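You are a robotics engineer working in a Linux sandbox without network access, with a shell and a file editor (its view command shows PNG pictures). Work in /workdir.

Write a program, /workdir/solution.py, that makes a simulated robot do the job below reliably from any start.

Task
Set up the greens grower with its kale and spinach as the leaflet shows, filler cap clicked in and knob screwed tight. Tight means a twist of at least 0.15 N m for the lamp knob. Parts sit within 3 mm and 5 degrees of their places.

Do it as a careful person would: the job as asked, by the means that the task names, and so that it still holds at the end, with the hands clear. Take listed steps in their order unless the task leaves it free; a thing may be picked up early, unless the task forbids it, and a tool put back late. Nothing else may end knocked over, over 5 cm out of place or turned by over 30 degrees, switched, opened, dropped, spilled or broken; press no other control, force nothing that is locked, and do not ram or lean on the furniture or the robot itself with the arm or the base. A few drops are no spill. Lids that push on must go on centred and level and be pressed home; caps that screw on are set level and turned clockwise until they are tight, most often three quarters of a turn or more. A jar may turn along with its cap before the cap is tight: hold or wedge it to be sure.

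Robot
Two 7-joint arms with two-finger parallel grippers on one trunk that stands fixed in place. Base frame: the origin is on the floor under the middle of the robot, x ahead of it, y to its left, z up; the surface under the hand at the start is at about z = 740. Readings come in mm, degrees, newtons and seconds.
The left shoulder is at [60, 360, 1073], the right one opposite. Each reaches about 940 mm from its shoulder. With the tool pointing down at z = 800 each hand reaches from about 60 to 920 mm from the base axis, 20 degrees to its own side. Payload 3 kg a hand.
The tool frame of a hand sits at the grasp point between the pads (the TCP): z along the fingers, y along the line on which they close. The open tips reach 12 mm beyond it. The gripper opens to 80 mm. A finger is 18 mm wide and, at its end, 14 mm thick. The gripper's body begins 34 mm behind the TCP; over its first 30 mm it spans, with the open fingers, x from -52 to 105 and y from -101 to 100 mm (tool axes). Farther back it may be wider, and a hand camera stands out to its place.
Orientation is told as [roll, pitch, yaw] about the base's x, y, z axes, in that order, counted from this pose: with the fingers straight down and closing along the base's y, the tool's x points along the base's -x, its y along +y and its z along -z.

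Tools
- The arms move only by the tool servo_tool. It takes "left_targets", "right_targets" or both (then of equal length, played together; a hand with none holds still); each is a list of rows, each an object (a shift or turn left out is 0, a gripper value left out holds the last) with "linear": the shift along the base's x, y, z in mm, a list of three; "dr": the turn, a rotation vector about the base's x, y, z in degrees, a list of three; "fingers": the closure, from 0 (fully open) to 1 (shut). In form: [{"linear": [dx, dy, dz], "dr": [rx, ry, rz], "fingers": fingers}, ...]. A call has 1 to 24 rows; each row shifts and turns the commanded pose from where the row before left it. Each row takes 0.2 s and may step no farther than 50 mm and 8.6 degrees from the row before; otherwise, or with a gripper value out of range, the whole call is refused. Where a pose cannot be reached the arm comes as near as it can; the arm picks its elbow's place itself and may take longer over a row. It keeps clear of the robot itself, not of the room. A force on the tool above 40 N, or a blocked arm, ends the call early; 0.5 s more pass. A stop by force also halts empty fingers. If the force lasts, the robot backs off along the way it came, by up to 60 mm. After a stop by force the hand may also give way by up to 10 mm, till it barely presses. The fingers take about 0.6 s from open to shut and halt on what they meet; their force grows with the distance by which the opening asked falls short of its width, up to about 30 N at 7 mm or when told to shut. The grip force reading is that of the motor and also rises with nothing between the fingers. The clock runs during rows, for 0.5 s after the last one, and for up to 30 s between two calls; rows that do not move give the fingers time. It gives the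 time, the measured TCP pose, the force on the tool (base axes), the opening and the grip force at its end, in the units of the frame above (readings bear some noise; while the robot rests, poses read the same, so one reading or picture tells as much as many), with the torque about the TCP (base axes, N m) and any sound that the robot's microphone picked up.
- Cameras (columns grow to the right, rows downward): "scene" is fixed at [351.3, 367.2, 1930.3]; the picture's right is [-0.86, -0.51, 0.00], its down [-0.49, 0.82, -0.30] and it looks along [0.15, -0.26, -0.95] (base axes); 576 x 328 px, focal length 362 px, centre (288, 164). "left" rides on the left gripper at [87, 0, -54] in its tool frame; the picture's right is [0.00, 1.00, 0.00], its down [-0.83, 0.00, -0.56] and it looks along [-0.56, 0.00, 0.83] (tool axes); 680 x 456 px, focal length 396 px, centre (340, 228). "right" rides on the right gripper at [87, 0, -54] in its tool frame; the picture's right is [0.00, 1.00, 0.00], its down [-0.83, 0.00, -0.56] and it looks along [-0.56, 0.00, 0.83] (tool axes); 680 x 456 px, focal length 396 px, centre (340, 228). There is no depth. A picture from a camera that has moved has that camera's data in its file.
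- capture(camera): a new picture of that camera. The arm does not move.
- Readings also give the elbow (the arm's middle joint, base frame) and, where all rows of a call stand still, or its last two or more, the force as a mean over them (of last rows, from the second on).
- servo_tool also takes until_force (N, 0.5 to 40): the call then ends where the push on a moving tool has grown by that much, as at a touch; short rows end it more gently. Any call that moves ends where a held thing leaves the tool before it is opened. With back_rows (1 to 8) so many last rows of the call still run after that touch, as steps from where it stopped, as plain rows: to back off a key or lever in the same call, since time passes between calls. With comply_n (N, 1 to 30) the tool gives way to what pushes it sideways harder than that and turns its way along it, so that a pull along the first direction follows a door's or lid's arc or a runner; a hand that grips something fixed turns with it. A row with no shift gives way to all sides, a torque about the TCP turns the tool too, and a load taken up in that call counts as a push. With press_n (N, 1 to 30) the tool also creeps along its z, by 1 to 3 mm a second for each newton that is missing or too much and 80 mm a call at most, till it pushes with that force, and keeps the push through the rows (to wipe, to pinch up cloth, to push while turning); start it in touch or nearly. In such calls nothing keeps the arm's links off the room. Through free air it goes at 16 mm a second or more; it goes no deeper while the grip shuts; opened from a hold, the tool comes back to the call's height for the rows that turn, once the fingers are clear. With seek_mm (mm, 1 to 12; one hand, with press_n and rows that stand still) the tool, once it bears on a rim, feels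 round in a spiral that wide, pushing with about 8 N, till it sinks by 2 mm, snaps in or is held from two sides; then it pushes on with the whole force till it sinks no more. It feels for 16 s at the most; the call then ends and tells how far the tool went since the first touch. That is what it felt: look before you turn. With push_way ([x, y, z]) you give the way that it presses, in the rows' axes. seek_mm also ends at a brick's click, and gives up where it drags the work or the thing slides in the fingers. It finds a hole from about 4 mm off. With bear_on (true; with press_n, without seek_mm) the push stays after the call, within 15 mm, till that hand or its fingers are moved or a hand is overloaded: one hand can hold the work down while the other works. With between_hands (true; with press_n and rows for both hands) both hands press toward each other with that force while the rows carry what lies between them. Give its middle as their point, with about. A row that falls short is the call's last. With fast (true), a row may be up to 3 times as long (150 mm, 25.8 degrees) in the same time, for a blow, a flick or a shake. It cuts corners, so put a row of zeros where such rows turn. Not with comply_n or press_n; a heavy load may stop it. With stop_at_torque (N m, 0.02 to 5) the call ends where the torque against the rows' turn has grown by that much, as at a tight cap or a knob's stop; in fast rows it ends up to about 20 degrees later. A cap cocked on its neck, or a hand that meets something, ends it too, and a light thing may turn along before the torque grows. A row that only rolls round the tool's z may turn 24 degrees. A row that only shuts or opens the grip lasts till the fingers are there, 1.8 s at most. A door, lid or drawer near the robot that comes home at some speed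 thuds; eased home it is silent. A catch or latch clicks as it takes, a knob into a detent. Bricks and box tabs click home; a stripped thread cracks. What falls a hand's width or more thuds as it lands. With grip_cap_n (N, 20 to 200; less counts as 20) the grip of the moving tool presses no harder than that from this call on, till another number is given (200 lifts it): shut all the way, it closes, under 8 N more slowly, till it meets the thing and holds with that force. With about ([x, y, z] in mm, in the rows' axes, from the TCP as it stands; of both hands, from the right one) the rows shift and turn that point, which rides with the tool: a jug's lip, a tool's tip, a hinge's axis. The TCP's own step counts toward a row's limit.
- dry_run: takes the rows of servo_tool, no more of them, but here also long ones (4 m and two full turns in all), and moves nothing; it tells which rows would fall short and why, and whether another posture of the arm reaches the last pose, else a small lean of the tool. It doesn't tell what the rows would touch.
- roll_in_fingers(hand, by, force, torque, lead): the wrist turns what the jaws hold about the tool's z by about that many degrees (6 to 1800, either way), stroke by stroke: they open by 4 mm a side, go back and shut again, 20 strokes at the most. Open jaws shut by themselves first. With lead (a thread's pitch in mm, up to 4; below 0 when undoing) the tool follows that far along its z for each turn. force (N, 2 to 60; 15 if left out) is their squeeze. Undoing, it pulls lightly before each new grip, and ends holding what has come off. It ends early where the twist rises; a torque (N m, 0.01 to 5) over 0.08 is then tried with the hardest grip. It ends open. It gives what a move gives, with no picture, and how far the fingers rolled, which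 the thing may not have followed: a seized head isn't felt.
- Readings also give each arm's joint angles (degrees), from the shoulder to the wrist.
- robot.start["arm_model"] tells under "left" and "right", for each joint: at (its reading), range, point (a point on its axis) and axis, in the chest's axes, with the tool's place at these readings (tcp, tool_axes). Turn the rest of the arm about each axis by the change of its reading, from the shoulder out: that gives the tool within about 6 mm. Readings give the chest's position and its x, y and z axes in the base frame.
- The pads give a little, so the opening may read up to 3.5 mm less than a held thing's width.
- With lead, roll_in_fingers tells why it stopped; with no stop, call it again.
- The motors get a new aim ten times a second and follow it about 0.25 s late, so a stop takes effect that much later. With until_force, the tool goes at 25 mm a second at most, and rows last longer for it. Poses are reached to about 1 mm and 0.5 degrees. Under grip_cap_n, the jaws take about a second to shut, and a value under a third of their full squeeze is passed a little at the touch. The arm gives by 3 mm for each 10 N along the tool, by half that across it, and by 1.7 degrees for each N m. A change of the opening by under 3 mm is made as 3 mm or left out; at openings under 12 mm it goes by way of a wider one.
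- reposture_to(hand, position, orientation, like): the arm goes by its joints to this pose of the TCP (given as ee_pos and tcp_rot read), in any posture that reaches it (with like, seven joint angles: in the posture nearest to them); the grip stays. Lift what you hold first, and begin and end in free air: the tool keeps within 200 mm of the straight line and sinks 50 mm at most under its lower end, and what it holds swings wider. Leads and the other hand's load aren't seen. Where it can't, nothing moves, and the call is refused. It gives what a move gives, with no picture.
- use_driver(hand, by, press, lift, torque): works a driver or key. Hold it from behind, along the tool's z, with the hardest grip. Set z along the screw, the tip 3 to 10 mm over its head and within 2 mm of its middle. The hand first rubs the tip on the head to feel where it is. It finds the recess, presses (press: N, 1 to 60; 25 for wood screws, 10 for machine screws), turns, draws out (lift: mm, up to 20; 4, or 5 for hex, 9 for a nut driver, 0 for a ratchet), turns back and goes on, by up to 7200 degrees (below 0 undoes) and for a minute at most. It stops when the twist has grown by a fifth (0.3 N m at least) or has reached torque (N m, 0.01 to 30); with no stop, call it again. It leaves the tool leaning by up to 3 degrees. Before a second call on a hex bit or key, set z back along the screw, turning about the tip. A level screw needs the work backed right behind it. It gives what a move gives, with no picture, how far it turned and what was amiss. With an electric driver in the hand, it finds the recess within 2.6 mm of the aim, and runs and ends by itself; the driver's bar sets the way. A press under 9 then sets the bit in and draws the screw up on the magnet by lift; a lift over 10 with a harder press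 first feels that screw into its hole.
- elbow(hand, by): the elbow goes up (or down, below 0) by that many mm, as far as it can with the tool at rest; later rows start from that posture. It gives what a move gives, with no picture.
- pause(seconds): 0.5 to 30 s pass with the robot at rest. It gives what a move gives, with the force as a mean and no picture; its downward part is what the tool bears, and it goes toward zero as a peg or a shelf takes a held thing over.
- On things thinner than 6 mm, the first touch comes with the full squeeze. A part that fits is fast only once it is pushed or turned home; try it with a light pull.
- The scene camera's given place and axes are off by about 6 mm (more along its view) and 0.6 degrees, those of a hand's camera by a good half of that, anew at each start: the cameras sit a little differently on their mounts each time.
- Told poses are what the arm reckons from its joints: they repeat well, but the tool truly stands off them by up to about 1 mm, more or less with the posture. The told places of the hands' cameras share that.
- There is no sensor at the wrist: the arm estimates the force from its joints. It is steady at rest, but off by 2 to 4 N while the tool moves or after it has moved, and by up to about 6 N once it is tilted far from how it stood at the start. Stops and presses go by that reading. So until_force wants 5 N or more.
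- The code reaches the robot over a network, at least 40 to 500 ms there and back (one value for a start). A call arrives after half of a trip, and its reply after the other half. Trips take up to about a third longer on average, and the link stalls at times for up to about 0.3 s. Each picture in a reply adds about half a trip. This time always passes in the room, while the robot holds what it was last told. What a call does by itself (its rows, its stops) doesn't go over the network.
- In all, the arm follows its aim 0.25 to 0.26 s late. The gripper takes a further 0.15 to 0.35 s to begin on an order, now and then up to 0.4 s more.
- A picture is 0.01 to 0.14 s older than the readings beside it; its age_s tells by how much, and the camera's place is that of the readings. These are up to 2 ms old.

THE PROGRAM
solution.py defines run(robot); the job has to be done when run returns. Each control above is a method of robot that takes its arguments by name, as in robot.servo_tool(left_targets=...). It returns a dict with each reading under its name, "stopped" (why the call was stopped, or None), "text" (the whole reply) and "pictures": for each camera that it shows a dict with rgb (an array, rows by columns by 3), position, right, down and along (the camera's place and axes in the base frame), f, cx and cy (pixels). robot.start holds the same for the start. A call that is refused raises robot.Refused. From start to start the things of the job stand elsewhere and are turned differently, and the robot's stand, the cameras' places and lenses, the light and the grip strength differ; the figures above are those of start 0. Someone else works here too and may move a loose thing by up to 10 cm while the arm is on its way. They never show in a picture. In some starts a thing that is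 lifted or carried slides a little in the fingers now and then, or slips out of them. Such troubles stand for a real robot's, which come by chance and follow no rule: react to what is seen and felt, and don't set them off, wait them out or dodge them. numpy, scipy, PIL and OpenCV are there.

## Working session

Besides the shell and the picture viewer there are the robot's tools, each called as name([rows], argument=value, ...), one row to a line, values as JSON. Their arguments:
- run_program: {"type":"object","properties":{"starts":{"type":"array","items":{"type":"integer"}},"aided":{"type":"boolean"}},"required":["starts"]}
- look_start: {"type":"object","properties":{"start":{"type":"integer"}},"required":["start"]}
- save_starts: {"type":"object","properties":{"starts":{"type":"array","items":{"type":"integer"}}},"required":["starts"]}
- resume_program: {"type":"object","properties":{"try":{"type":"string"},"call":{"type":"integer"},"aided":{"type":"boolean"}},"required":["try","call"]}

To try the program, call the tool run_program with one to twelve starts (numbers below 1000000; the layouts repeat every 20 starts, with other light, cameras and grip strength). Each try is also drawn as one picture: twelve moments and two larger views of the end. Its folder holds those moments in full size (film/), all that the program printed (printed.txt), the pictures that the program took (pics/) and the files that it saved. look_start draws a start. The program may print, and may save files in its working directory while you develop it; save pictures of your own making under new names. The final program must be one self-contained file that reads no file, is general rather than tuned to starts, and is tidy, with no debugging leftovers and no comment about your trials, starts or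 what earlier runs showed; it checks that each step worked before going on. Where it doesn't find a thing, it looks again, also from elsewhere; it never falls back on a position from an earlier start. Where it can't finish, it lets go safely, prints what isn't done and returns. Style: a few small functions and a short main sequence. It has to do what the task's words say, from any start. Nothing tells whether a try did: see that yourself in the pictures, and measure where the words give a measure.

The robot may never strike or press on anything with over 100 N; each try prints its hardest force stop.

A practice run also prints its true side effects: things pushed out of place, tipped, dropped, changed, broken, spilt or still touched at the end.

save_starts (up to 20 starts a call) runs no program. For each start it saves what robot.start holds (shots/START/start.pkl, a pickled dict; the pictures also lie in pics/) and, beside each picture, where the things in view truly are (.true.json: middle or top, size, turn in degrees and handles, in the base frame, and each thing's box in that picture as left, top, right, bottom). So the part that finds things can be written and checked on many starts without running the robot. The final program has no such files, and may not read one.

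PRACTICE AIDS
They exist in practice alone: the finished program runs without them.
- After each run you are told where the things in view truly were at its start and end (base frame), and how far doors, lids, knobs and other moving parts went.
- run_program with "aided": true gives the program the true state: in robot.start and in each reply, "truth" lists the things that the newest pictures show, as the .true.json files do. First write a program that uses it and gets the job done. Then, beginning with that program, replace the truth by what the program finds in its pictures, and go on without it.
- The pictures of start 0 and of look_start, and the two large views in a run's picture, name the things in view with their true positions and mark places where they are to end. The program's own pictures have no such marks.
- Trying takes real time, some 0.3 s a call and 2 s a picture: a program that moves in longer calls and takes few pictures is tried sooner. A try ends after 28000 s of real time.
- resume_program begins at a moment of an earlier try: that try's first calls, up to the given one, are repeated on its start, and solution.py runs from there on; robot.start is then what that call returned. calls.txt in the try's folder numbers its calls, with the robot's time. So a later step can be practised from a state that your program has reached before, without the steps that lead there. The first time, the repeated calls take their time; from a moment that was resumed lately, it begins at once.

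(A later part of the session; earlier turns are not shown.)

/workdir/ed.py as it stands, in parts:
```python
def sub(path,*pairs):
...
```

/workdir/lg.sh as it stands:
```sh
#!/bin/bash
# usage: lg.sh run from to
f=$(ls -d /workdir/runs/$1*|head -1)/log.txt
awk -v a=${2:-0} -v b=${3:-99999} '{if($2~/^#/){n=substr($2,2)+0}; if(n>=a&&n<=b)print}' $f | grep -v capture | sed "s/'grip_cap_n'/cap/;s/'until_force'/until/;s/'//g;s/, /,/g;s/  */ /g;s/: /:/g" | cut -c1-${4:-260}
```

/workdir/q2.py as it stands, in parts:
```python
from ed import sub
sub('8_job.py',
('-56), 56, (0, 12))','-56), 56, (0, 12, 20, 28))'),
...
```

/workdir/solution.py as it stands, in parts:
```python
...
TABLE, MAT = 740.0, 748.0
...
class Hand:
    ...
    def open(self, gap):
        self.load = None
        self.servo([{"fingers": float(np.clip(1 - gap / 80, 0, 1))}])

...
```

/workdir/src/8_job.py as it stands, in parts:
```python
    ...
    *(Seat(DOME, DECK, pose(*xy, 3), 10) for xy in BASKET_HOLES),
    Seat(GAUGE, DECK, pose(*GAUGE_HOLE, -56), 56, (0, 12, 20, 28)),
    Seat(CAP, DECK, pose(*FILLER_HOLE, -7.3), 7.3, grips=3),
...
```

```bash
cd /workdir; cat src/2_parts.py src/6_survey.py; cat dev.py
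```

```text
BRIGHT, DARK, ANY = np.array([[0.5, 0.5, 0.7], [-0.58, -0.58, -0.58], [0, 0, 0]])


@dataclass(eq=False)
class Shape:
    """What a kind of part looks like, in its own frame, with z up as it is to stand."""
    name: str
    colour: str
    solids: list
    tones: list = ()                             # how the first solids' outlines stand out in RGB
    marks: list = field(default_factory=list)    # (level loop, tone of its inside)
    turns: int = 0                               # its symmetry about z; 0 if it is round
    leans: tuple = (0,)                          # the tilts at which it is laid out
    props: float = 0                             # how high above its mat it is laid out
    rough: float = 0.4                           # how far it may differ from its solids
    bulk: list = None                            # the bodies that show its colour

    def __post_init__(self):
        self.bulk = self.bulk or self.solids
        self.corners = np.vstack([s.corners for s in self.solids])
        low, high = self.corners.min(0), self.corners.max(0)
        self.middle, self.size = (low + high) / 2, length(high - low)
        self.skin = np.vstack([s.skin(5) for s in self.solids] + [self.solids[0].corners.mean(0)])
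        self.probes = np.vstack([0.8 * s.skin(self.size / 15) + 0.2 * s.corners.mean(0) for s in self.bulk])

    def distance(self, points):
        return np.min([s.distance(points) for s in self.solids], axis=0)


def ring(outer, inner, z):
    """A flat ring as a chain of small bodies."""
    rims = np.stack([circle(r, z + dz, sides=12) for r in (outer + .5, inner) for dz in (-3, 3)], 1)
    return [Solid(np.vstack([a, b])) for a, b in zip(rims, np.roll(rims, 1, 0))]


BASKET_HOLES = [(x, 18) for x in (-90, -30, 30, 90)]
GAUGE_HOLE, FILLER_HOLE = (-80, -33), (80, -33)
HOLES = [(17.1, xy) for xy in BASKET_HOLES] + [(5.4, GAUGE_HOLE), (12.7, FILLER_HOLE)]
PUMP_FRAME, SOCKET = (0, -25), (0, 78)

TANK = Shape(
    "tank", "white", turns=1,
    solids=[box((-130, 130), (-60, 60), (0, 7)), box((-16, 16), (60, 94), (0, 62))]
    + [box((-130, 130), (56 * s, 60 * s), (0, 70)) for s in (-1, 1)]
    + [box((126 * s, 130 * s), (-60, 60), (0, 70)) for s in (-1, 1)],
    bulk=[box((-130, 130), (-60, 60), (50, 70)), box((-16, 16), (60, 94), (50, 62))],
    marks=[(oblong(260, 120, 70), BRIGHT), (oblong(252, 112, 70), -BRIGHT),
           (oblong(16.8, 16.8, 62, *SOCKET), DARK), (oblong(32, 32, 62, *SOCKET), BRIGHT)])
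DECK = Shape(
    "deck", "green", turns=1, tones=[(-0.6, 0.75, -0.25)],
    solids=[box((-130, 130), (-60, 60), (-5, 0)), box((-125, 125), (-55, 55), (-12, -5)),
            box((-25, 25), (-40, -28), (0, 22))],
    bulk=[box((-130, 130), (-60, 60), (-5, 0))],
    marks=[(oblong(260, 120, 0), (-0.55, 0.83, 0))] + [(circle(r, 0, *xy), ANY) for r, xy in HOLES])
LAMP = Shape(
    "lamp", "white", turns=1, tones=[ANY] * 3,
    solids=[box((-15, 15), (-15, 15), (0, 24)), box((-12, 12), (-36, -15), (0, 12)),
            box((-110, 110), (-90, -36), (1, 11))],
    marks=[(oblong(11.9, 11.9, 24), DARK)])
POST = Shape(
    "post", "white", turns=4, leans=(90,), props=7, tones=[ANY] * 3,
    solids=[box((-8, 8), (-8, 8), (0, 170)), box((-5.5, 5.5), (-5.5, 5.5), (170, 193)),
            lathe((3, 193), (3, 205))])
NOZZLE = lathe((4.2, 34), (4.2, 46))
PUMP = Shape(
    "pump", "blue", turns=2, tones=[(-0.8, -0.6, 0.1), DARK], bulk=[box((-22, 22), (-17, 17), (0, 34))],
    marks=[(circle(4.2, 46), ANY)],
    solids=[Solid([(a * x, b * y, z) for a in (-1, 1) for b in (-1, 1) for x, y, z in (
        (21.5, 14.8, 2), (19.7, 16.6, 2), (19.7, 14.8, 0), (21.5, 14.8, 32), (19.7, 16.6, 32), (19.7, 14.8, 34))]),
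        NOZZLE])
BASKET = Shape(
    "basket", "dark", leans=(0, 78), tones=[DARK] * 3,
    solids=[lathe((12, 0), (13.1, 2), (16.4, 40)), lathe((21.8, 40), (21.8, 43)), lathe((17.8, 43), (17.8, 52))])
LEAVES = lathe((9, 54), (13, 60), (11, 65))
PLUG = Shape(
    "plug", "peat", leans=(0, 86), tones=[DARK], bulk=[lathe((9.3, 0), (12.2, 44))],
    solids=[lathe((9.3, 0), (12.6, 50)), LEAVES])
DOME = Shape(
    "dome", "ring", tones=[ANY], solids=[lathe((21.9, 0), (21.9, 29.8), (19, 36.1))],
    bulk=ring(22, 18.85, 3), marks=[(circle(22, 3), BRIGHT), (circle(18.85, 3), -BRIGHT)])
GAUGE = Shape(
    "gauge", "red", leans=(0, 86), tones=[(0.4, -0.7, -0.6), (0.1, -0.3, 0.95)], bulk=[lathe((9, 56), (9, 72))],
    solids=[lathe((8.3, 56), (8.8, 56.5), (8.8, 71.5), (8.3, 72)), lathe((3.5, 0), (5, 3), (5, 56))],
    marks=[(circle(5, z + 0.7 * side), side * BRIGHT) for z in (17.4, 29.4, 41.4) for side in (-1, 1)])
CAP = Shape(
    "filler cap", "yellow", tones=[(0.5, 0.3, -0.8)] * 2,
    solids=[lathe((16.9, 7.3), (16.9, 18.8), (16, 19.7)), lathe((10, 0), (11.8, 7.3))])
KNOB = Shape("knob", "dark", tones=[DARK], solids=[lathe((14.5, 0), (14.5, 19.5))], rough=0.8)
# Small features that tell which way up a part is: their shape, their pose on it, and how obliquely they still show.
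TELLTALES = {
    PUMP: (Shape("nozzle", "dark", [NOZZLE], [DARK], PUMP.marks), pose(), 100),
    CAP: (Shape("spigot", "yellow", [lathe((11, -1), (11, 0))], marks=[(circle(11, 0), ANY)]), pose(roll=180), 65),
    KNOB: (Shape("hole", "dark", [lathe((3.3, -1), (3.3, 0))], marks=[(circle(3.3, 0), DARK)]), pose(roll=180), 65)}


@dataclass(eq=False)
class Thing:
    shape: Shape
    pose: np.ndarray
    support: float = 0.0     # the share of its edges that the pictures bore out
    edges: int = 0           # how many points of its edges were in view
    greenness: float = 0.0   # of a plug's leaves: above zero for spinach, below for kale
    seat: object = None      # where it is fitted

    @property
    def middle(self):
        return apply(self.pose, self.shape.middle)

    @property
    def bottom(self):
        return apply(self.pose, self.shape.corners)[:, 2].min()

    @property
    def top(self):
        return apply(self.pose, self.shape.corners)[:, 2].max()

    @property
    def lying(self):
        return tilt(self.pose) > 45


def bodies_of(things):
    return [(thing.pose, solid) for thing in things for solid in thing.shape.solids]


# ---------------------------------------------------------------- looking over the table

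KIT = {"left": Counter({DECK: 1, POST: 1, LAMP: 1}),
       "right": Counter({PUMP: 1, BASKET: 4, PLUG: 4, DOME: 4, GAUGE: 1, CAP: 1, KNOB: 1})}
ZONE = {"left": ((280, -220), (940, 760), 0), "right": ((240, -620), (980, 320), 0)}
WHOLE_TABLE = ((170, -620), (980, 800), 0)
LEDGES = (14, 62, 76, 92, 114, 201, 216)     # heights at which a part may come to lie on the grower
# Rounds of sights: the point looked at, the camera's distance, and the tool's yaw and pitch.
SIGHTS = {
    "left": [[(640, 400, 450, 0, 10), (640, 100, 440, 0, 15), (400, 120, 420, 0, 22),
              (640, 200, 440, -90, 8), (640, 350, 440, 80, 8)],
             [(600, 560, 400, 20, 10), (560, 450, 400, -70, 10), (700, 520, 380, 70, 15), (520, 250, 420, 0, 0),
              (380, 450, 420, 100, 10), (380, 400, 420, -120, 10)]],
    "right": [[(500, -210, 430, 0, 15), (720, -210, 400, 0, 22), (600, -100, 430, -90, 8),
               (600, -290, 430, 90, 8), (740, -240, 380, -60, 0), (740, -200, 380, 60, 0)],
              [(560, 20, 400, 30, 10), (700, -440, 380, -20, 10), (480, -400, 400, 60, 5),
               (760, -20, 380, 0, 0), (400, -100, 400, -60, 5), (450, 150, 400, 40, 10),
               (340, -200, 420, 120, 10)]]}


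def view_from(hand, goal):
    """A list with the view from that tool pose; it is empty if the arm doesn't get there."""
    try:
        hand.travel(goal)
    except Mishap:
        return []
    if hand.gap < 70:
        hand.open(80)
    return [hand.look()]


def views_of(hand, sights):
    goals = [hand.eyeing([x, y, TABLE + 30], *rest) for x, y, *rest in sights]
    return [view for goal, cost in zip(goals, hand.postures(goals)[1]) if cost < np.inf
            for view in view_from(hand, goal)]


def views_around(hand, point, count=3, distance=290, pitch=0, hindrance=lambda goal: 0):
    """So many views of the point from different sides, as far as they are within reach."""
    yaws, leans = grid_in((0, 0), (345, 30), 15).T
    goals, views = [hand.eyeing(point, distance, yaw, pitch - lean) for yaw, lean in zip(yaws, leans)], []
    cost = hand.postures(goals)[1] + [hindrance(goal) for goal in goals] + 8 * leans
    while len(views) < count and cost.min() < np.inf:
        best = cost.argmin()
        taken = view_from(hand, goals[best])
        cost[np.cos(np.radians(yaws - yaws[best])) > (0.3 if taken else 0.9)] = np.inf
        views += taken
    return views


def watch(hand, point):
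    """Two views by the other hand's camera of what this hand holds over the point."""
    body = [(hand.pose, solid) for solid in HAND_BODY + fingers(hand.gap)]
    arm = np.linspace(hand.pose[:3, 3], apply(hand.pose, [0, 0, -400]), 5)

    def hindrance(goal):
        room = length(arm - apply(goal, [0, 0, -120])).min()
        if room < 170 or hidden(point, apply(goal, LENS), body, 10)[0]:
            return np.inf
        return 5 * max(0, 330 - room) + length(goal[:3, 3] - hand.other.shoulder) / 10

    views = views_around(hand.other, point, 2, 400, -8, hindrance)
    for view in views:
        view.screens += body
    hand.other.park()
    return views


def borne_out(thing, views, others):
    """Whether the views agree that the thing is where it is thought to be."""
    showing = [view for view in views if view.shows(thing.middle)]
    if len(showing) < 2:
        return True
    seen, others = Thing(thing.shape, thing.pose), [t for t in others if t is not thing]
    fit([seen], showing, (1.5, 1.5, 0.5, 0.5, 0.5, 2), others, reaches=(5, 3, 2))
    return merit(seen, showing, others) > 0.25


def inspect(hand, thing):
    """Looks from close by for a thing that may lie any way up, and adds it to the scene if it is there."""
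    scene = hand.scene

    def hindrance(goal):
        return 200 * hidden(thing.middle, apply(goal, LENS), bodies_of(scene.things))[0]

    views = views_around(hand, thing.middle, pitch=8, hindrance=hindrance)
    if len(views) < 3:
        views += views_around(hand.other, thing.middle, pitch=8, hindrance=hindrance)
    zones = [zone_around(thing.middle, 20 + thing.shape.size / 2, max(0, thing.bottom - MAT))]
    found = find_fallen(scene, {thing.shape: 1}, views, zones, (3, 5 if thing.shape.size > 150 else 20), scene.least)
    scene.loose += found
    note("inspect", brief(thing), [brief(t, views) for t in found])


def missing(hand):
    return KIT[hand.side] - Counter(t.shape for t in hand.scene.things)


def take_stock(hand, views, rounds_done):
    """Looks for this hand's missing parts, wherever they may have fallen, in more and more views."""
    scene = hand.scene
    rounds = [(eye, sights) for eye in (hand, hand.other) for sights in SIGHTS[eye.side]]
    ledges = [zone_around(scene.base.middle, 170, rise) for rise in LEDGES
              if TABLE + rise < max(t.top for t in scene.grower) + 5]
    for eye, sights in [(hand, [])] + rounds[rounds_done:]:
        if not missing(hand):
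            scene.least = 0.36
            return
        views = views + (views_of(eye, sights) if sights else [])
        scene.chart(views)
        wanted = {shape: count + 1 for shape, count in missing(hand).items()}
        found = find_fallen(scene, wanted, views, [scene.on_table(WHOLE_TABLE)] + ledges, (6, 3), scene.least - 0.06)
        note("stock", [brief(t, views) for t in found])
        for thing in found:
            if thing.shape in missing(hand):
                inspect(hand, thing)
    scene.least = max(0.2, scene.least - 0.05)


def add_parts(hand, views):
    """Adds those of this hand's parts that the views show laid out."""
    scene = hand.scene
    for least in (0.62, 0.35):
        scene.chart(views)
        found = find(missing(hand), scene.past_leaflet(views), scene.on_table(ZONE[hand.side]), scene.things, least)
        note("parts", [brief(t, views) for t in found])
        scene.loose += found
    scene.chart(views)


def calibrate(things, views):
    """Corrects the camera by the tank on the table and the deck on its mat."""
    for thing in things:
        thing.pose = levelled(thing.pose, TABLE if thing.shape is TANK else MAT + 12)
    fit(things, views, (8, 8, 0.1, 0.1, 0.1, 5), things, reaches=(14, 10, 8, 6, 4, 3, 2, 2), calibrate=True)


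def survey_left(hand):
    """Finds the tank and the large parts, and corrects the left camera by them."""
    scene, views = hand.scene, []
    for sights in SIGHTS["left"]:
        views += views_of(hand, sights)
        for _ in range(2):
            found = find({TANK: 1, DECK: 1}, views, ZONE["left"])
            calibrate(found, views)
        if len(found) == 2:
            break
    else:
        raise Mishap("the tank and the deck are not both in sight")
    tank, deck = sorted(found, key=lambda t: t.shape is DECK)
    views += views_around(hand, tank.middle)
    centre(tank, views, [deck])
    calibrate(found, views)
    scene.grower, scene.loose = [tank], [deck]
    add_parts(hand, views)
    note("left mount", hand.mount.round(2), tank.pose[:3, 3].round(1), round(heading(tank.pose[:3, 0])), tank.support)
    return views


def survey_right(hand):
    """Corrects the right camera by the tank, and finds the small parts."""
    scene = hand.scene
    views = views_around(hand, scene.base.middle) + views_of(hand, SIGHTS["right"][0])
    calibrate([scene.base], views)
    if scene.base.support < 0.6:
        hand.mount[:] = 0
        calibrate([scene.base], find_grower(hand) + views)
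    add_parts(hand, views)
    note("right mount", hand.mount.round(2), scene.base.pose[:3, 3].round(1), scene.base.support)
    return views


def see_grower(scene, views, doubt, load=None):
    """Measures the grower where it is thought to be; False if the views show that it isn't there."""
    base = scene.base
    seen = Thing(base.shape, levelled(base.pose, TABLE if base.shape is TANK else TABLE + 75))
    others = [t for t in scene.things if t.shape is not TANK and t is not base] + ([load] if load else [])
    fit([seen], views, (doubt, doubt, 0.5, 0.1, 0.1, doubt / 2), others, reaches=(12, 8, 5, 3, 2))
    moved = length(seen.middle - base.middle)
    if seen.support > 0.5:
        scene.shift_grower(seen.pose @ inv(base.pose))
    return seen.support > 0.5 or seen.edges < 25 or seen.support > 0.35 and moved < 1.5


def see_fitted(scene, thing, views, load=None):
    """Measures a part of the grower within the play that it has there; tells whether it is there."""
    play = {POST: (1, 1, 0.4, 0.6, 0.6, 0.1), LAMP: (2, 2, 0.6, 1, 1, 2)}
    seen = Thing(thing.shape, thing.pose)
    others = [t for t in scene.things if t is not thing] + ([load] if load else [])
    fit([seen], views, play.get(thing.shape, (1, 1, 0.4, 0.05, 0.05, 0.5)), others, reaches=(10, 7, 5, 3, 2))
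    if seen.support > 0.5:
        thing.pose = seen.pose
    return seen.support > 0.5


def find_grower(hand):
    """Looks at the grower from two sides, and searches for it if it has been moved; returns the views."""
    scene, base = hand.scene, hand.scene.base
    views = views_around(hand, base.middle, 2, 300)
    for distance, pitch in ((420, 10), (460, 0)):
        if see_grower(scene, views, 4):
            break
        views += views_around(hand, base.middle, 3, distance, pitch)
        for found in find({base.shape: 1}, views, zone_around(base.middle, 240, base.bottom - TABLE)):
            if found.support > 0.5:
                scene.shift_grower(levelled(found.pose, base.pose[2, 3]) @ inv(base.pose))
    return views


# ======== development hooks
import pickle as _pk, traceback as _tb, time as _time
_LOG=open('log.txt','w');_N=[0];_VIEWS=[];_T=[0];_PIC=[0]
def note(*a): print('%.0f'%_T[0],*a,file=_LOG,flush=True)
def brief(t,views=None): return (t.shape.name[:3], *t.middle.round().astype(int).tolist(), round(tilt(t.pose)), round(float(merit(t, views) if views else t.support), 2), *([round(float(t.greenness), 2)] if t.shape is PLUG else []))
class _Proxy:
    def __init__(s,r): s.r=r;s.start=r.start;s.Refused=r.Refused
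    def __getattr__(s,n):
        def f(**k):
            _N[0]+=1
            try: rep=getattr(s.r,n)(**k)
            except s.r.Refused as e: _REF[0]+=1;note('   #%d REFUSED'%_N[0],n,e,*[np.round(k[a]).tolist() for a in('position','orientation','like') if a in k]);raise
            _T[0]=rep.get('time_s',_T[0])
            if n=='dry_run': return rep
            if n=='capture':
                _PIC[0]=rep['pictures'][k['camera']];note('   #%d capture'%_N[0],k['camera']);return rep
            h=k.get('hand') or k.get('camera') or ('left' if 'left_targets' in k else 'right')
            rows=k.get(h+'_targets');d={a:b for a,b in k.items() if a not in(h+'_targets','hand','like','position','orientation','push_way')}
            if rows: d['n']=len(rows);d['d']=np.sum([r.get('linear',[0,0,0]) for r in rows],0).round(1).tolist()
            if rows and 'fingers' in rows[0]: d['f']=round(rows[0]['fingers'],2)
            extra=[l for l in rep['text'].split('\n') if l.strip() and not l.startswith(('left_','right_','time_s','chest','left joints','right joints'))]
            note('   #%d'%_N[0],n[:5],h[0],d,rep[h+'_ee_pos'],rep[h+'_tcp_rot'],'F',rep[h+'_wrist_force'],'g',rep[h+'_finger_gap'],rep[h+'_finger_force'],('STOP '+str(rep['stopped']).split('; the commanded')[0].replace('the force on the tool changed by as much as was asked','force').replace('stopped in ','')) if rep['stopped'] else '',' / '.join(l for l in extra if not l.startswith('stopped in'))[:500] if n!='capture' else '')
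            return rep
        return f
_look=Hand.look
def _look2(self):
    v=_look(self);v.n=_N[0];v.side=self.side;v.gap=self.gap;v.tool=self.pose
    _VIEWS.append(dict(n=v.n,side=v.side,pic={k:x for k,x in _PIC[0].items() if k!='rgb'},tool=v.tool,gap=v.gap,mount=self.mount.copy(),fits=[]));return v
Hand.look=_look2
_fit=fit
def fit(things,views,doubt,others=(),*a,**k):
    before=[t.pose.copy() for t in things];_fit(things,views,doubt,others,*a,**k)
    if len(views)<=2 and _DEPTH[0]==0 and things:
        A=k.get('axes',np.eye(3))
        for t,b in zip(things,before):
            note('  fit',t.shape.name,[v.n for v in views],'d',((t.middle-apply(b,t.shape.middle))@A).round(2),(turn_between(b,t.pose)@A).round(1),'sup %.2f'%t.support)
            for v in views:
                for r in _VIEWS:
                    if r['n']==v.n: r['fits'].append(dict(name=t.shape.name,before=b,after=t.pose.copy(),doubt=doubt,axes=A,others=[(o.shape.name,o.pose.copy()) for o in others if o is not t]))
_DEPTH=[0]
def _quiet(f):
    def g(*a,**k):
        _DEPTH[0]+=1
        try: return f(*a,**k)
        finally: _DEPTH[0]-=1
    return g
find,find_fallen,right_way_round,borne_out=map(_quiet,(find,find_fallen,right_way_round,borne_out))
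_SH={s.name:s for s in (TANK,DECK,LAMP,POST,PUMP,BASKET,PLUG,DOME,GAUGE,CAP,KNOB)}
import io as _io,zlib as _z,base64 as _b
def _dump(h):
    def t(x): return x and (x.shape.name,x.pose,x.support,x.greenness,STEPS.index(x.seat) if x.seat else None)
    sc=h[0].scene
    return dict(loose=[t(x) for x in sc.loose],grower=[t(x) for x in sc.grower],maps={k:v for k,v in sc.__dict__.items() if k not in('loose','grower')},
        hands={x.side:{k:(v if k!='reply' else {a:b for a,b in v.items() if a!='pictures'}) for k,v in x.__dict__.items() if k not in('robot','scene','load','other')} for x in h})
_install=install;_SAVED=set()
def install(hand,seat):
    k=STEPS.index(seat)
    if k>=_UPTO: raise KeyError('upto')
    if k not in _SAVED:
        _SAVED.add(k);d=_dump((hand,hand.other));d['k']=k;d['n']=_N[0]
        note('STEP',k,seat.name,'after call',_N[0]-_REF[0])
        open('state%02d.z'%k,'wb').write(_z.compress(_pk.dumps(d)))
    return _install(hand,seat)
_recover=recover
def recover(hand,seat):
    if not(hand.load or hand.other.load):
        d=_dump((hand,hand.other));d['k']=STEPS.index(seat);d['n']=_N[0];d['troubled']=1
        note('RECOVER',_N[0],'after call',_N[0]-_REF[0]);open('state%02d.z'%_N[0],'wb').write(_z.compress(_pk.dumps(d)))
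    return _recover(hand,seat)
def _load(robot,d):
    _N[0]=d['n'];sc=Scene();sc.__dict__.update(d['maps'])
    sc.loose,sc.grower=([Thing(_SH[x[0]],*x[1:3],0,x[3],STEPS[x[4]] if len(x)>4 and x[4] is not None else None) for x in d[k]] for k in('loose','grower'));H=[]
    for t,s in zip(sc.grower[1:],STEPS): t.seat=t.seat or s
    for side in('left','right'):
        h=Hand.__new__(Hand);h.__dict__.update(d['hands'][side]);h.robot=robot;h.scene=sc;h.load=None;h.__dict__.setdefault('shunned',[]);h.__dict__.setdefault('rigs',[]);h.__dict__.setdefault('woods',[]);h.pose=h.read_pose();H.append(h)
    H[0].other,H[1].other=H[1],H[0];return H
def _resume(robot):
    d=_pk.loads(_z.decompress(_b.b64decode(_STATE)));H=_load(robot,d)
    try:
        if _EXP: _EXP(*H)
        if d.get('troubled'):
            s=STEPS[d['k']];recover(H[s.shape not in KIT['left']],s)
        assemble(*H)
    except Mishap as m: print('stopped',m)
    withdraw(H[1]);withdraw(H[0])
_EXP=None;_REF=[0]
_run=run;_STATE=None;_UPTO=99
def run(robot):
    try: (_resume if _STATE else _run)(_Proxy(robot))
    except Exception as e: note(_tb.format_exc());print('EXC',repr(e)[:150])
    finally:
        _pk.dump(_VIEWS,open('views.pkl','wb'))
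```

```bash
cd /workdir; tail -40 solution.py | cut -c1-220; echo; ls runs | tail -5; ./lg.sh 042 0 99999 240 | tail -40; cat lay.txt
```

```text
        open('state%02d.z'%k,'wb').write(_z.compress(_pk.dumps(d)))
    return _install(hand,seat)
_recover=recover
def recover(hand,seat):
    if not(hand.load or hand.other.load):
        d=_dump((hand,hand.other));d['k']=STEPS.index(seat);d['n']=_N[0];d['troubled']=1
        note('RECOVER',_N[0],'after call',_N[0]-_REF[0]);open('state%02d.z'%_N[0],'wb').write(_z.compress(_pk.dumps(d)))
    return _recover(hand,seat)
def _load(robot,d):
    _N[0]=d['n'];sc=Scene();sc.__dict__.update(d['maps'])
    sc.loose,sc.grower=([Thing(_SH[x[0]],*x[1:3],0,x[3],STEPS[x[4]] if len(x)>4 and x[4] is not None else None) for x in d[k]] for k in('loose','grower'));H=[]
    for t,s in zip(sc.grower[1:],STEPS): t.seat=t.seat or s
    for side in('left','right'):
        h=Hand.__new__(Hand);h.__dict__.update(d['hands'][side]);h.robot=robot;h.scene=sc;h.load=None;h.__dict__.setdefault('shunned',[]);h.__dict__.setdefault('rigs',[]);h.__dict__.setdefault('woods',[]);h.pose=h.read_p
    H[0].other,H[1].other=H[1],H[0];return H
def _resume(robot):
    d=_pk.loads(_z.decompress(_b.b64decode(_STATE)));H=_load(robot,d)
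    try:
        if _EXP: _EXP(*H)
        if d.get('troubled'):
            s=STEPS[d['k']];recover(H[s.shape not in KIT['left']],s)
        assemble(*H)
    except Mishap as m: print('stopped',m)
    withdraw(H[1]);withdraw(H[0])
_EXP=None;_REF=[0]
_run=run;_STATE=None;_UPTO=99
def run(robot):
    try: (_resume if _STATE else _run)(_Proxy(robot))
    except Exception as e: note(_tb.format_exc());print('EXC',repr(e)[:150])
    finally:
        _pk.dump(_VIEWS,open('views.pkl','wb'))
_STATE='eJzs3QmgbUdZ5v29CAQhoDgg2g5oMxgRkVY/B1pzrqAyxKBGG5GvhU5I4CKExBCUKA3XAMFoRIQDgqgfODb64Yjt1OSCimM7t6g0DtiKNo2giDII0vecs4c11Fq7aq236qla6//Tyj3D3rXeeuqts/fZ59zLmVu/4Hs/aHXsPx9eePNtnnD11U+68vCrDi+88OZbX3P1k647vPnDn/jk
def _EXP(L,R):
    seat=STEPS[14];way=choose(R,seat);pick(R,way);insert(R,seat,way);home=shifted(R.aim,-UP*50)
    for h in (8,12,12,12,16,16,20,20,20,24,28,28):
        R.move(home,step=6,until_force=8);R.shut();R.lift(h,step=6);R.open(27);R.go(shifted(home,UP*50),step=15)
        ok=seated(R.scene,seat,[R.look()]);note('DROP',h,ok)
        if not ok: break
        R.scene.grower.pop()
    raise KeyError('upto')

040_start143
040_start146
040_start148
041_start146
042_start146
672 fit gauge [379] d [-0.61 0.01 -4.96] [ 0.2 0.1 -0. ] sup 0.87
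672 SLID? gauge 7 0 0.77
672 fit gauge [379] d [ 0.73 -0.18 1.3 ] [ 0.1 0. -0. ] sup 0.55
672 fit gauge [379] d [-0.3 -0.1 -1.26] [0.1 0. 0. ] sup 0.54
672 fit gauge [379] d [1.52 0.21 0.18] [-0. -3.7 -0. ] sup 0.49
672 fit gauge [379] d [-4.45 -0.06 1.45] [ 0.2 -8.6 0. ] sup 0.86
672 fit gauge [379] d [ 1.53 0.47 -0.26] [-0. 1.5 -0. ] sup 0.25
672 fit gauge [379] d [-0.99 -0.3 -0.05] [ 0. -2.1 -0. ] sup 0.28
672 fit gauge [379] d [ 3.57 0.03 -3.08] [0.2 8.5 0. ] sup 0.87
672 fit gauge [379] d [-0.45 -0.35 1.9 ] [ 0.1 -7.9 -0. ] sup 0.53
672 fit gauge [379] d [ 2.54 0.46 -1.14] [-0. 7.8 -0. ] sup 0.36
672 fit gauge [379] d [-1.61 -0.34 0.72] [-0. -2. -0.] sup 0.25
672 fit gauge [379] d [ 0.76 0.16 -0.22] [-0. -2.8 0. ] sup 0.39
672 fit gauge [379] d [-3.05 -0.21 -0.45] [ 0.1 -6.9 0. ] sup 0.56
672 fit gauge [379] d [ 0.95 0.35 -0.7 ] [0. 4.8 0. ] sup 0.32
672 fit gauge [379] d [ 0.62 -0.38 1.86] [ 0. -3.2 -0. ] sup 0.15
672 fit deck [379] d [0.04 0.49 0.15] [ 0. 0. -0.] sup 0.97
674 #380 servo r {n:2,d:[0.1,-0.2,-75.3]} [571.9,216.6,909.2] [0.1,0.1,80.9] F [1.0,-0.3,-0.7] g 16.5 25.0 
674 fit gauge [381] d [ 0.01 0.03 -0.03] [ 0.1 0. -0. ] sup 0.64
674 fit gauge [381] d [-0.05 0.04 -2.96] [0.1 0. 0. ] sup 0.64
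674 fit gauge [381] d [ 1.39 -0.13 3.16] [ 0. -0. 0.] sup 0.38
674 fit gauge [381] d [ 0.28 -0.09 0.7 ] [ 0. 0. -0.] sup 0.38
674 fit gauge [381] d [-0.75 -0.03 -1.85] [-0. 0.1 0. ] sup 0.38
674 fit gauge [381] d [ 0.31 0.29 -0.14] [-0.1 -2.7 -0.1] sup 0.37
674 fit gauge [381] d [-4.5 0.01 -0.24] [ 0.1 -8.3 0. ] sup 0.62
674 fit gauge [381] d [2.76 0.41 0.4 ] [-0.1 -0.7 -0.1] sup 0.36
674 fit gauge [381] d [-0.62 -0.57 -2.28] [ 0. -0.4 -0. ] sup 0.23
674 fit gauge [381] d [ 1.1 0.25 -0.85] [0. 9.3 0. ] sup 0.54
674 fit gauge [381] d [-0.85 -0.32 0.79] [ 0. -7.7 0. ] sup 0.36
674 fit gauge [381] d [1.86 0.15 1.67] [ 0. -5.8 0. ] sup 0.24
674 fit gauge [381] d [-0.96 -0.36 -0.96] [ 0. 3.9 -0. ] sup 0.16
674 fit gauge [381] d [-0.78 0.39 -1.08] [-0. 1.6 0. ] sup 0.26
674 fit gauge [381] d [-2.98 -0.1 -1.44] [ 0. -2.8 -0. ] sup 0.24
674 fit gauge [381] d [-0.15 0.69 -0.92] [-0. -0.2 -0. ] sup 0.30
674 fit gauge [381] d [ 0.13 -0.5 0.87] [ 0. -2.7 -0. ] sup 0.18
674 fit deck [381] d [ 0.23 -0.03 0.03] [-0. 0. -0.] sup 0.99
676 #382 servo r {n:2,d:[0.3,-0.1,-18.1]} [572.1,216.4,891.1] [0.1,0.1,80.9] F [1.0,0.9,-0.2] g 16.5 24.8 
678 #383 servo r {until:6,n:19,d:[0.0,0.0,-72.0]} [572.1,216.7,861.0] [0.1,0.2,80.9] F [1.7,1.3,-0.9] g 0.0 18.9 STOP row 8 (right hand):the held thing left the tool 
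679 #384 servo r {n:3,d:[0.0,0.0,83.4]} [571.8,216.6,943.8] [0.1,0.2,80.9] F [1.2,1.9,-2.9] g 0.0 19.1 
683 #385 repos r {} [379.4,-540.1,1060.5] [0.2,0.0,-0.2] F [1.3,0.4,-0.5] g 0.0 18.9 
def _EXP(L,R):
    seat=STEPS[_K];way=choose(R,seat);pick(R,way)
    goal=pose(*_AT,yaw=heading(way.start[:3,0]))@pose(pitch=_LEAN)
    R.scene.strike_off(put_down(R,goal));recover(R,seat)
```

resume_program(try="040_start146", call=367)

```text
start 146: the program ran to its end; ended at 788 s after 90 calls; force stops 0; side effects: none; picture: runs/043_start146/film.png
truly, at the start (base frame, mm): grower tank middle [613.0, 201.0, 775.0], turned -169.0 degrees; water pump middle [713.0, 18.0, 771.0], turned -90.0 degrees; planting deck middle [669.0, 516.0, 765.0], turned -82.0 degrees; net basket middle [493.0, 18.0, 774.0], turned -90.0 degrees; kale plug middle [571.0, -147.0, 773.0], turned -23.0 degrees; clear dome middle [641.0, 18.0, 767.0], turned -90.0 degrees; net basket middle [493.0, -54.0, 774.0], turned -90.0 degrees; kale plug middle [567.0, 18.0, 773.0], turned -90.0 degrees; clear dome middle [641.0, -54.0, 767.0], turned -90.0 degrees; net basket middle [493.0, -126.0, 774.0], turned -90.0 degrees; spinach plug middle [784.0, -133.0, 751.0], turned -96.0 degrees; clear dome middle [641.0, -126.0, 767.0], turned -90.0 degrees; spinach plug middle [588.0, -60.0, 773.0], turned 120.0 degrees; clear dome middle [585.0, -245.0, 765.0], turned -78.0 degrees; water gauge middle [713.0, -198.0, 784.0], turned -90.0 degrees; lamp post middle [458.0, 487.0, 763.0], turned 64.0 degrees
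truly, at the end (base frame, mm): grower tank middle [493.0, 163.0, 775.0], turned -179.0 degrees; planting deck middle [492.0, 181.0, 820.0], turned -179.0 degrees; net basket middle [583.0, 164.0, 801.0], turned -91.0 degrees; kale plug middle [523.0, 164.0, 804.0], turned -3.0 degrees; clear dome middle [463.0, 163.0, 837.0], turned -124.0 degrees; net basket middle [463.0, 162.0, 801.0], turned -70.0 degrees; kale plug middle [583.0, 165.0, 804.0], turned -89.0 degrees; clear dome middle [583.0, 165.0, 837.0], turned -91.0 degrees; net basket middle [523.0, 164.0, 801.0], turned -80.0 degrees; spinach plug middle [403.0, 161.0, 804.0], turned -133.0 degrees; clear dome middle [523.0, 164.0, 837.0], turned -120.0 degrees; net basket middle [403.0, 161.0, 801.0], turned 94.0 degrees; spinach plug middle [463.0, 162.0, 804.0], turned 164.0 degrees; clear dome middle [403.0, 161.0, 837.0], turned 2.0 degrees; water gauge middle [572.0, 216.0, 795.0], turned -4.0 degrees; lamp post middle [458.0, 487.0, 763.0], turned 47.0 degrees
EXC KeyError('upto')
```

```bash
cd /workdir; grep -E "DROP|seated|MISHAP" runs/043*/log.txt; python3 q6.py 14 2>&1 | tail -25; cat q6.py
```

```text
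694 seated gauge [-0.2  0.2 -0.7] 0.6 1.0 0.76
694 DROP 8 True
702 seated gauge [-0.1  0.2 -0.5] 0.2 1.0 0.74
702 DROP 12 True
710 seated gauge [-0.1  0.2 -0.6] 0.2 1.0 0.75
710 DROP 12 True
719 seated gauge [-0.4  0.3 -0.5] 0.7 1.0 0.74
719 DROP 12 True
727 seated gauge [ 0.1  0.2 -0.7] 0.2 1.0 0.77
727 DROP 16 True
736 seated gauge [-0.1  0.2 -0.7] 0.4 1.0 0.76
736 DROP 16 True
744 seated gauge [-0.4  0.1 -0.9] 0.7 1.0 0.75
744 DROP 20 True
753 seated gauge [-0.1  0.1 -0.8] 0.5 1.0 0.75
753 DROP 20 True
762 seated gauge [-0.4  0.1 -0.7] 0.7 1.0 0.76
762 DROP 20 True
770 seated gauge [-0.1  0.2 -0.6] 0.3 1.0 0.76
770 DROP 24 True
779 seated gauge [-0.1  0.2 -0.6] 0.2 1.0 0.74
779 DROP 28 True
788 seated gauge [-0.2  0.1 -0.7] 0.3 1.0 0.71
788 DROP 28 True
0 (564, 82) 164 {('l', 12): (12, 32), ('l', 20): (12, 32), ('l', 28): (12, 32), ('r', 20): (15, 32), ('r', 28): (15, 32)}
1 (571, 9) 177 {('l', 12): (15, 32), ('l', 20): (15, 32), ('l', 28): (10, 32), ('r', 12): (12, 32), ('r', 20): (12, 32), ('r', 28): (12, 32)}
2 (520, 135) -159 {('l', 12): (13, 32), ('l', 20): (13, 32), ('l', 28): (7, 32), ('r', 12): (17, 32), ('r', 20): (17, 32), ('r', 28): (17, 32)}
3 (583, 68) -179 {('l', 12): (11, 32), ('l', 20): (11, 32), ('l', 28): (10, 32), ('r', 12): (18, 32), ('r', 20): (16, 32), ('r', 28): (15, 32)}
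4 (585, 52) -8 {('l', 12): (5, 41), ('l', 20): (1, 32), ('l', 28): (1, 41), ('r', 12): (19, 32), ('r', 20): (15, 32), ('r', 28): (9, 32)}
5 (603, 79) -7 {('l', 12): (5, 32), ('l', 20): (2, 32), ('l', 28): (1, 41), ('r', 12): (19, 32), ('r', 20): (15, 32), ('r', 28): (9, 32)}
6 (494, 162) -179 {('l', 12): (13, 32), ('l', 20): (13, 32), ('l', 28): (10, 32), ('r', 20): (16, 32), ('r', 28): (16, 32)}
7 (608, 42) 166 {('l', 12): (10, 32), ('l', 20): (10, 32), ('l', 28): (10, 32), ('r', 20): (16, 32), ('r', 28): (16, 32)}
8 (486, 159) -166 {('l', 12): (12, 32), ('l', 20): (11, 32), ('l', 28): (8, 32), ('r', 12): (15, 32), ('r', 20): (15, 32), ('r', 28): (15, 32)}
9 (592, 73) 6 {('l', 12): (3, 41), ('l', 20): (0, 32), ('l', 28): (0, 41), ('r', 12): (16, 32), ('r', 20): (13, 32), ('r', 28): (9, 32)}
10 (572, 76) 172 {('l', 12): (13, 32), ('l', 20): (13, 32), ('l', 28): (12, 32), ('r', 20): (17, 32), ('r', 28): (17, 32)}
11 (558, 131) 146 {('l', 12): (8, 32), ('l', 20): (8, 32), ('l', 28): (8, 32), ('r', 20): (22, 32), ('r', 28): (7, 32)}
12 (514, 159) -90 {('l', 12): (57, 32), ('l', 20): (34, 32), ('l', 28): (4, 32), ('r', 12): (17, 32), ('r', 20): (10, 32), ('r', 28): (9, 32)}
13 (638, 0) 164 {('l', 12): (23, 32), ('l', 20): (22, 32), ('l', 28): (22, 32), ('r', 20): (17, 32), ('r', 28): (17, 32)}
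14 (606, 5) -177 {('l', 12): (16, 32), ('l', 20): (16, 32), ('l', 28): (10, 32), ('r', 12): (16, 32), ('r', 20): (16, 32), ('r', 28): (16, 32)}
15 (573, 118) 121 {('l', 12): (5, 32), ('l', 20): (5, 32), ('l', 28): (5, 32), ('r', 12): (69, 32), ('r', 20): (21, 32), ('r', 28): (6, 32)}
16 (474, 201) -90 {('l', 12): (122, 32), ('l', 20): (34, 32), ('l', 28): (3, 32), ('r', 12): (13, 32), ('r', 20): (13, 32), ('r', 28): (13, 32)}
17 (588, 60) 172 {('l', 12): (13, 32), ('l', 20): (13, 32), ('l', 28): (12, 32), ('r', 20): (17, 32), ('r', 28): (17, 32)}
18 (573, 88) 162 {('l', 12): (8, 32), ('l', 20): (8, 32), ('l', 28): (8, 32), ('r', 20): (15, 32), ('r', 28): (15, 32)}
19 (598, 25) 12 {('l', 12): (1, 41), ('l', 20): (1, 41), ('l', 28): (1, 41), ('r', 12): (14, 32), ('r', 20): (11, 32), ('r', 28): (11, 41)}
import ps,dv,re,sys
from dv import *
def placed(k,d,upto):
    sc,L,R=state(os.path.basename(d),0);tank=sc.fitted(TANK)
    m=re.search(r'left mount \[.*?\] \[(.*?)\] (\S+)',open(d+'/log.txt').read());tank.pose=pose(*map(float,m[1].split()),yaw=float(m[2]))
    bring_near(L)
    for seat in STEPS[:upto]:
        sc.strike_off([t for t in sc.loose if t.shape is seat.shape][0]);sc.grower.append(Thing(seat.shape,seat.pose_in(sc),seat=seat))
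    return sc,L,R
def job(a):
    k,d=a;n=int(sys.argv[1]);sc,L,R=placed(k,d,n);seat=STEPS[n];sh=seat.shape
    t=Thing(sh,pose(400,-300,yaw=180)@resting(sh,max(sh.leans),0,TABLE));out={}
    starts,grasps=ways_to_hold(t,False);goals=alike(sh,seat.pose_in(sc),18)
    for g,awk in grasps:
        lean=round(180-tilt(g))
        if lean>70: continue
        gap=width_at(sh,g)+SLACK
        for short in seat.shorts+((20,28) if sh is GAUGE else ()):
            for h in (R,L):
                c=h.costs([shifted(T,UP*short)@g for T in goals],gap,sc.skylines([t]),Thing(sh,inv(g))).min()
                if c<out.get((h.side[0],short),(9999,))[0]: out[h.side[0],short]=(int(c),lean)
    return k,brief(sc.fitted(TANK))[1:3],round(heading(sc.fitted(TANK).pose[:3,0])),dict(sorted(out.items()))
if __name__=='__main__':
    with ps.mp.Pool(2) as p:
        for r in p.imap(job,sorted(ps.layouts().items())): print(*r,flush=True)
```

```bash
cd /workdir; ./lg.sh 041 367 440 230 | grep -v " fit gauge" | head -110
```

```text
658 #368 servo r {n:2,d:[0.0,0.0,60.7]} [401.7,160.3,944.5] [-0.1,0.0,21.2] F [-0.7,0.8,-1.6] g 52.1 0.2 
661 #369 repos r {} [712.6,-196.5,944.0] [-0.1,0.0,10.1] F [1.4,0.7,-1.4] g 52.1 0.1 
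663 #370 servo r {n:1,d:[0,0,0],f:0.66} [712.9,-197.6,944.2] [-0.1,0.0,9.6] F [0.5,1.5,-1.4] g 28.0 0.0 
664 #371 servo r {n:2,d:[0.0,0.0,-66.4]} [712.6,-197.7,878.4] [-0.1,0.0,9.6] F [0.4,0.9,0.0] g 28.0 0.0 
666 #373 servo r {n:1,d:[-0.5,0.2,-30.1]} [712.1,-197.6,848.6] [-0.1,0.0,9.6] F [0.0,1.4,-1.4] g 28.0 0.1 
667 #374 servo r {until:8,n:6,d:[0.0,0.0,-30.0]} [712.9,-197.7,817.7] [-0.1,0.0,9.6] F [1.0,1.1,-0.1] g 28.0 0.0 
669 #375 servo r {cap:200,n:2,d:[0,0,0],f:1.0} [712.8,-197.7,817.8] [-0.1,0.0,9.6] F [1.0,1.1,0.0] g 16.8 25.4 
670 #376 servo r {n:3,d:[0.0,0.0,30.0]} [712.4,-197.7,848.3] [-0.1,0.0,9.6] F [0.9,0.9,-2.0] g 16.8 25.1 
672 #377 servo r {n:4,d:[0.0,0.0,136.3]} [712.2,-197.6,984.0] [-0.1,0.1,9.6] F [0.3,1.0,-1.9] g 16.8 25.2 
674 #378 repos r {} [560.7,-95.1,979.6] [-0.1,-24.9,9.5] F [0.3,-3.0,-1.0] g 16.8 25.2 
676 #380 servo r {n:4,d:[-0.2,-0.0,-141.0]} [560.6,-94.9,838.1] [-0.1,-25.0,9.5] F [-0.6,-1.3,1.4] g 16.8 25.2 
678 #381 servo r {until:5,n:7,d:[0.0,0.0,-26.0]} [561.1,-94.8,812.8] [-0.2,-25.0,9.5] F [-0.6,-1.6,0.4] g 16.8 24.8 
680 #382 servo r {n:1,d:[0,0,0],f:0.67} [561.2,-94.9,812.7] [0.3,-24.7,9.3] F [0.2,-1.4,-2.0] g 26.9 0.1 
681 #383 servo r {n:3,d:[0.0,0.0,40.0]} [561.4,-95.1,852.1] [0.3,-24.7,9.3] F [-0.4,-1.9,-1.1] g 26.9 0.0 
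681 RECOVER 383 after call 383
682 #384 servo r {n:3,d:[0.0,0.0,89.3]} [560.4,-94.9,941.7] [0.4,-24.7,9.3] F [-0.3,-0.7,-1.8] g 26.9 0.1 
684 #385 repos r {} [434.8,124.4,1015.2] [-0.3,0.1,45.1] F [-0.3,0.1,-1.8] g 26.9 0.0 
686 #386 servo r {n:1,d:[0,0,0],f:0.0} [435.3,124.1,1015.2] [0.1,0.0,45.0] F [0.9,1.6,-1.5] g 80.1 0.0 
689 #388 repos r {} [533.0,110.7,1015.2] [0.0,-0.2,120.1] F [-0.4,1.3,-1.6] g 80.1 0.1 
689 fit deck [387,389] d [0.09 0.32 0.22] [0. 0. 0.] sup 0.98
692 #390 repos r {} [500.0,-130.7,1010.4] [-0.1,7.8,29.7] F [2.3,3.5,-2.9] g 80.1 0.0 
696 #392 repos r {} [511.7,-45.2,1010.0] [0.0,8.0,-45.3] F [1.8,1.6,-0.7] g 80.1 0.0 
700 #394 repos r {} [579.0,-163.2,1010.6] [0.0,7.8,105.2] F [0.3,2.8,-0.6] g 80.1 0.1 
700 seated gauge [-0.6 0.6 0.6] 1.9 0.11 0.0
700 seated dome [-0.2 -0.3 0.5] 0.4 0.95 0.75
700 seated dome [0.1 0.2 0.5] 0.2 0.9 0.72
700 seated dome [-0.4 0.4 0.3] 0.5 0.88 0.73
700 seated dome [-0.5 -0.4 0.5] 0.4 0.95 0.66
700 stock [(gau,574,-91,757,86,0.84)]
711 #396 repos r {} [532.1,-116.3,951.7] [-0.1,7.8,29.9] F [1.2,1.0,-0.8] g 80.1 0.1 
714 #398 repos r {} [540.3,-57.3,952.1] [0.2,8.0,-45.0] F [1.4,-0.8,-1.8] g 80.1 0.1 
718 #400 repos r {} [587.1,-138.7,952.3] [-0.2,7.9,105.1] F [0.0,2.3,-0.3] g 80.1 0.0 
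718 inspect (gau,574,-91,757,86,0.95) [(gau,574,-91,756,85,0.84)]
718 STEP 14 gauge after call 401
718 plan gauge 297
727 #402 repos r {} [546.7,-95.3,935.9] [0.0,45.1,-172.4] F [0.0,-3.1,-0.2] g 80.1 0.1 
729 #403 servo r {n:1,d:[0,0,0],f:0.66} [546.9,-95.4,935.8] [0.0,45.1,-172.5] F [0.1,-3.0,-0.2] g 27.2 0.1 
730 #404 servo r {n:3,d:[0.0,0.0,-109.9]} [546.4,-95.1,826.2] [-0.1,45.2,-172.5] F [0.4,-3.1,-0.5] g 27.2 0.0 
731 #406 servo r {n:1,d:[-0.3,0.2,-30.0]} [546.8,-94.8,795.6] [0.0,45.1,-172.5] F [-0.6,-4.7,1.2] g 27.2 0.0 
733 #407 servo r {until:8,n:6,d:[0.0,0.0,-30.0]} [546.6,-94.7,765.7] [0.0,45.1,-172.5] F [0.5,-3.1,1.1] g 27.2 0.0 
734 #408 servo r {cap:200,n:2,d:[0,0,0],f:1.0} [546.6,-94.8,765.8] [0.0,45.1,-172.5] F [0.7,-2.8,1.1] g 16.8 24.9 
736 #409 servo r {n:3,d:[0.0,0.0,30.0]} [546.1,-95.0,795.9] [0.0,45.0,-172.5] F [0.1,-3.9,-1.8] g 16.8 24.9 
737 #410 servo r {n:4,d:[0.0,0.0,139.9]} [545.9,-94.9,936.0] [0.0,45.0,-172.5] F [0.8,-4.0,-1.5] g 16.8 25.3 
742 #411 repos r {} [573.3,209.4,979.3] [0.2,-40.4,101.1] F [2.1,-1.5,-1.4] g 16.8 25.3 
743 #412 servo r {n:2,d:[0.0,0.0,-77.2]} [574.1,208.9,902.4] [0.1,-40.4,101.0] F [3.1,-1.0,-0.4] g 16.8 24.5 
745 #413 repos l {} [484.8,367.0,1071.4] [0.1,-8.0,-60.3] F [0.2,-1.8,-1.9] g 80.1 0.2 
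748 #415 repos l {} [695.7,339.8,1071.3] [-0.2,-8.0,-135.1] F [0.1,-1.3,-0.7] g 80.1 0.1 
752 #417 repos l {} [379.6,540.2,1060.1] [0.0,0.0,0.2] F [1.9,-1.8,-1.2] g 80.1 0.0 
752 fit deck [414,416] d [ 1.32 -0.8 0.01] [-0. -0. -0.] sup 0.80
754 #418 servo r {n:2,d:[1.0,-1.8,-17.3]} [574.6,207.5,884.9] [0.2,-40.4,101.1] F [1.8,-0.7,0.1] g 16.8 25.2 
756 #419 servo r {until:6,n:9,d:[0.0,0.0,-32.0]} [574.5,207.3,852.4] [0.2,-40.4,101.0] F [1.4,-1.7,-0.6] g 16.8 25.1 
756 depth gauge [ 0.05 -0.12 28.02]
758 #420 servo r {n:1,d:[0,0,0],f:0.67} [574.4,207.3,852.5] [0.2,-40.3,101.1] F [1.4,-1.5,-0.6] g 26.9 0.0 
759 #421 servo r {n:4,d:[0.0,0.0,50.0]} [574.3,207.5,901.6] [0.2,-40.3,101.0] F [0.9,-1.0,-0.1] g 26.9 0.1 
760 #422 servo r {n:2,d:[0.0,0.0,55.3]} [574.3,207.1,957.0] [0.2,-40.3,101.0] F [1.2,-1.3,-1.3] g 26.9 0.0 
764 #423 repos r {} [437.3,123.8,1015.5] [0.1,0.0,44.9] F [-1.2,1.6,-0.5] g 26.9 0.0 
765 #424 servo r {n:1,d:[0,0,0],f:0.0} [437.2,123.7,1015.0] [0.1,0.0,45.0] F [-0.7,0.2,-1.3] g 79.8 0.0 
768 #426 repos r {} [534.5,111.0,1015.0] [0.0,-0.1,120.1] F [-0.7,1.4,-1.1] g 79.8 0.1 
768 fit deck [425,427] d [-1.35 0.74 0.11] [ 0. -0. 0.] sup 0.97
768 seated gauge [ 1.7 -0.3 0.3] 6.4 0.88 0.71
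768 MISHAP the gauge is not seen in its place
768 RECOVER 427 after call 427
772 #428 repos r {} [435.4,123.9,1015.1] [-0.1,-0.3,45.0] F [1.5,1.7,-0.9] g 79.8 0.0 
775 #430 repos r {} [533.3,111.8,1015.3] [0.0,0.1,120.3] F [-0.3,0.9,-0.5] g 79.8 0.1 
775 fit deck [429,431] d [ 0.19 -0.1 0.1 ] [ 0. -0. -0.] sup 0.95
778 #432 repos r {} [485.3,62.1,1010.4] [-0.2,7.7,45.0] F [2.9,3.6,-0.1] g 79.8 0.0 
781 #434 repos r {} [473.8,147.4,1010.6] [0.0,8.2,-30.1] F [0.9,1.2,-0.4] g 79.8 0.1 
786 #436 repos r {} [569.9,50.8,1010.7] [-0.1,7.9,120.1] F [0.3,1.9,-1.0] g 79.8 0.2 
786 seated gauge [ 2.4 -0.4 -0.2] 6.1 0.9 0.72
786 seated dome [-0. 0. 0.3] 0.4 0.86 0.76
786 seated dome [0.2 0.3 0.1] 0.5 0.81 0.75
786 seated dome [-0.5 0.7 -0.1] 0.8 0.89 0.74
786 seated dome [-0.7 -0.3 0.1] 0.5 0.95 0.69
786 stock []
815 #438 repos r {} [430.0,-210.1,1102.4] [0.0,14.7,-0.1] F [2.3,3.1,-0.5] g 79.8 0.0 
818 #440 repos r {} [697.0,-210.3,1079.1] [-0.1,22.0,0.0] F [0.1,4.0,-1.2] g 79.8 0.0 
```

```bash
cd /workdir; python3 - <<'E'
from ed import sub
sub('8_job.py',("56, (0, 12, 20, 28)),","56, (0, 12, 20)),"))
E
./resume.sh 040_start146 14 15; cat lay.txt >> solution.py; cat >> solution.py <<'E'

_K=14;_AT=(590,-90,MAT+2);_LEAN=-25
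_rec2=recover;_CNT=[0]
def recover(h,s):
    _CNT[0]+=1
    if _CNT[0]>1: raise KeyError('second recover')
    return _rec2(h,s)
E
python3 -c "import ast;ast.parse(open('solution.py').read())"
```

```text
656 STEP 14 gauge after call 367
040_start146
```

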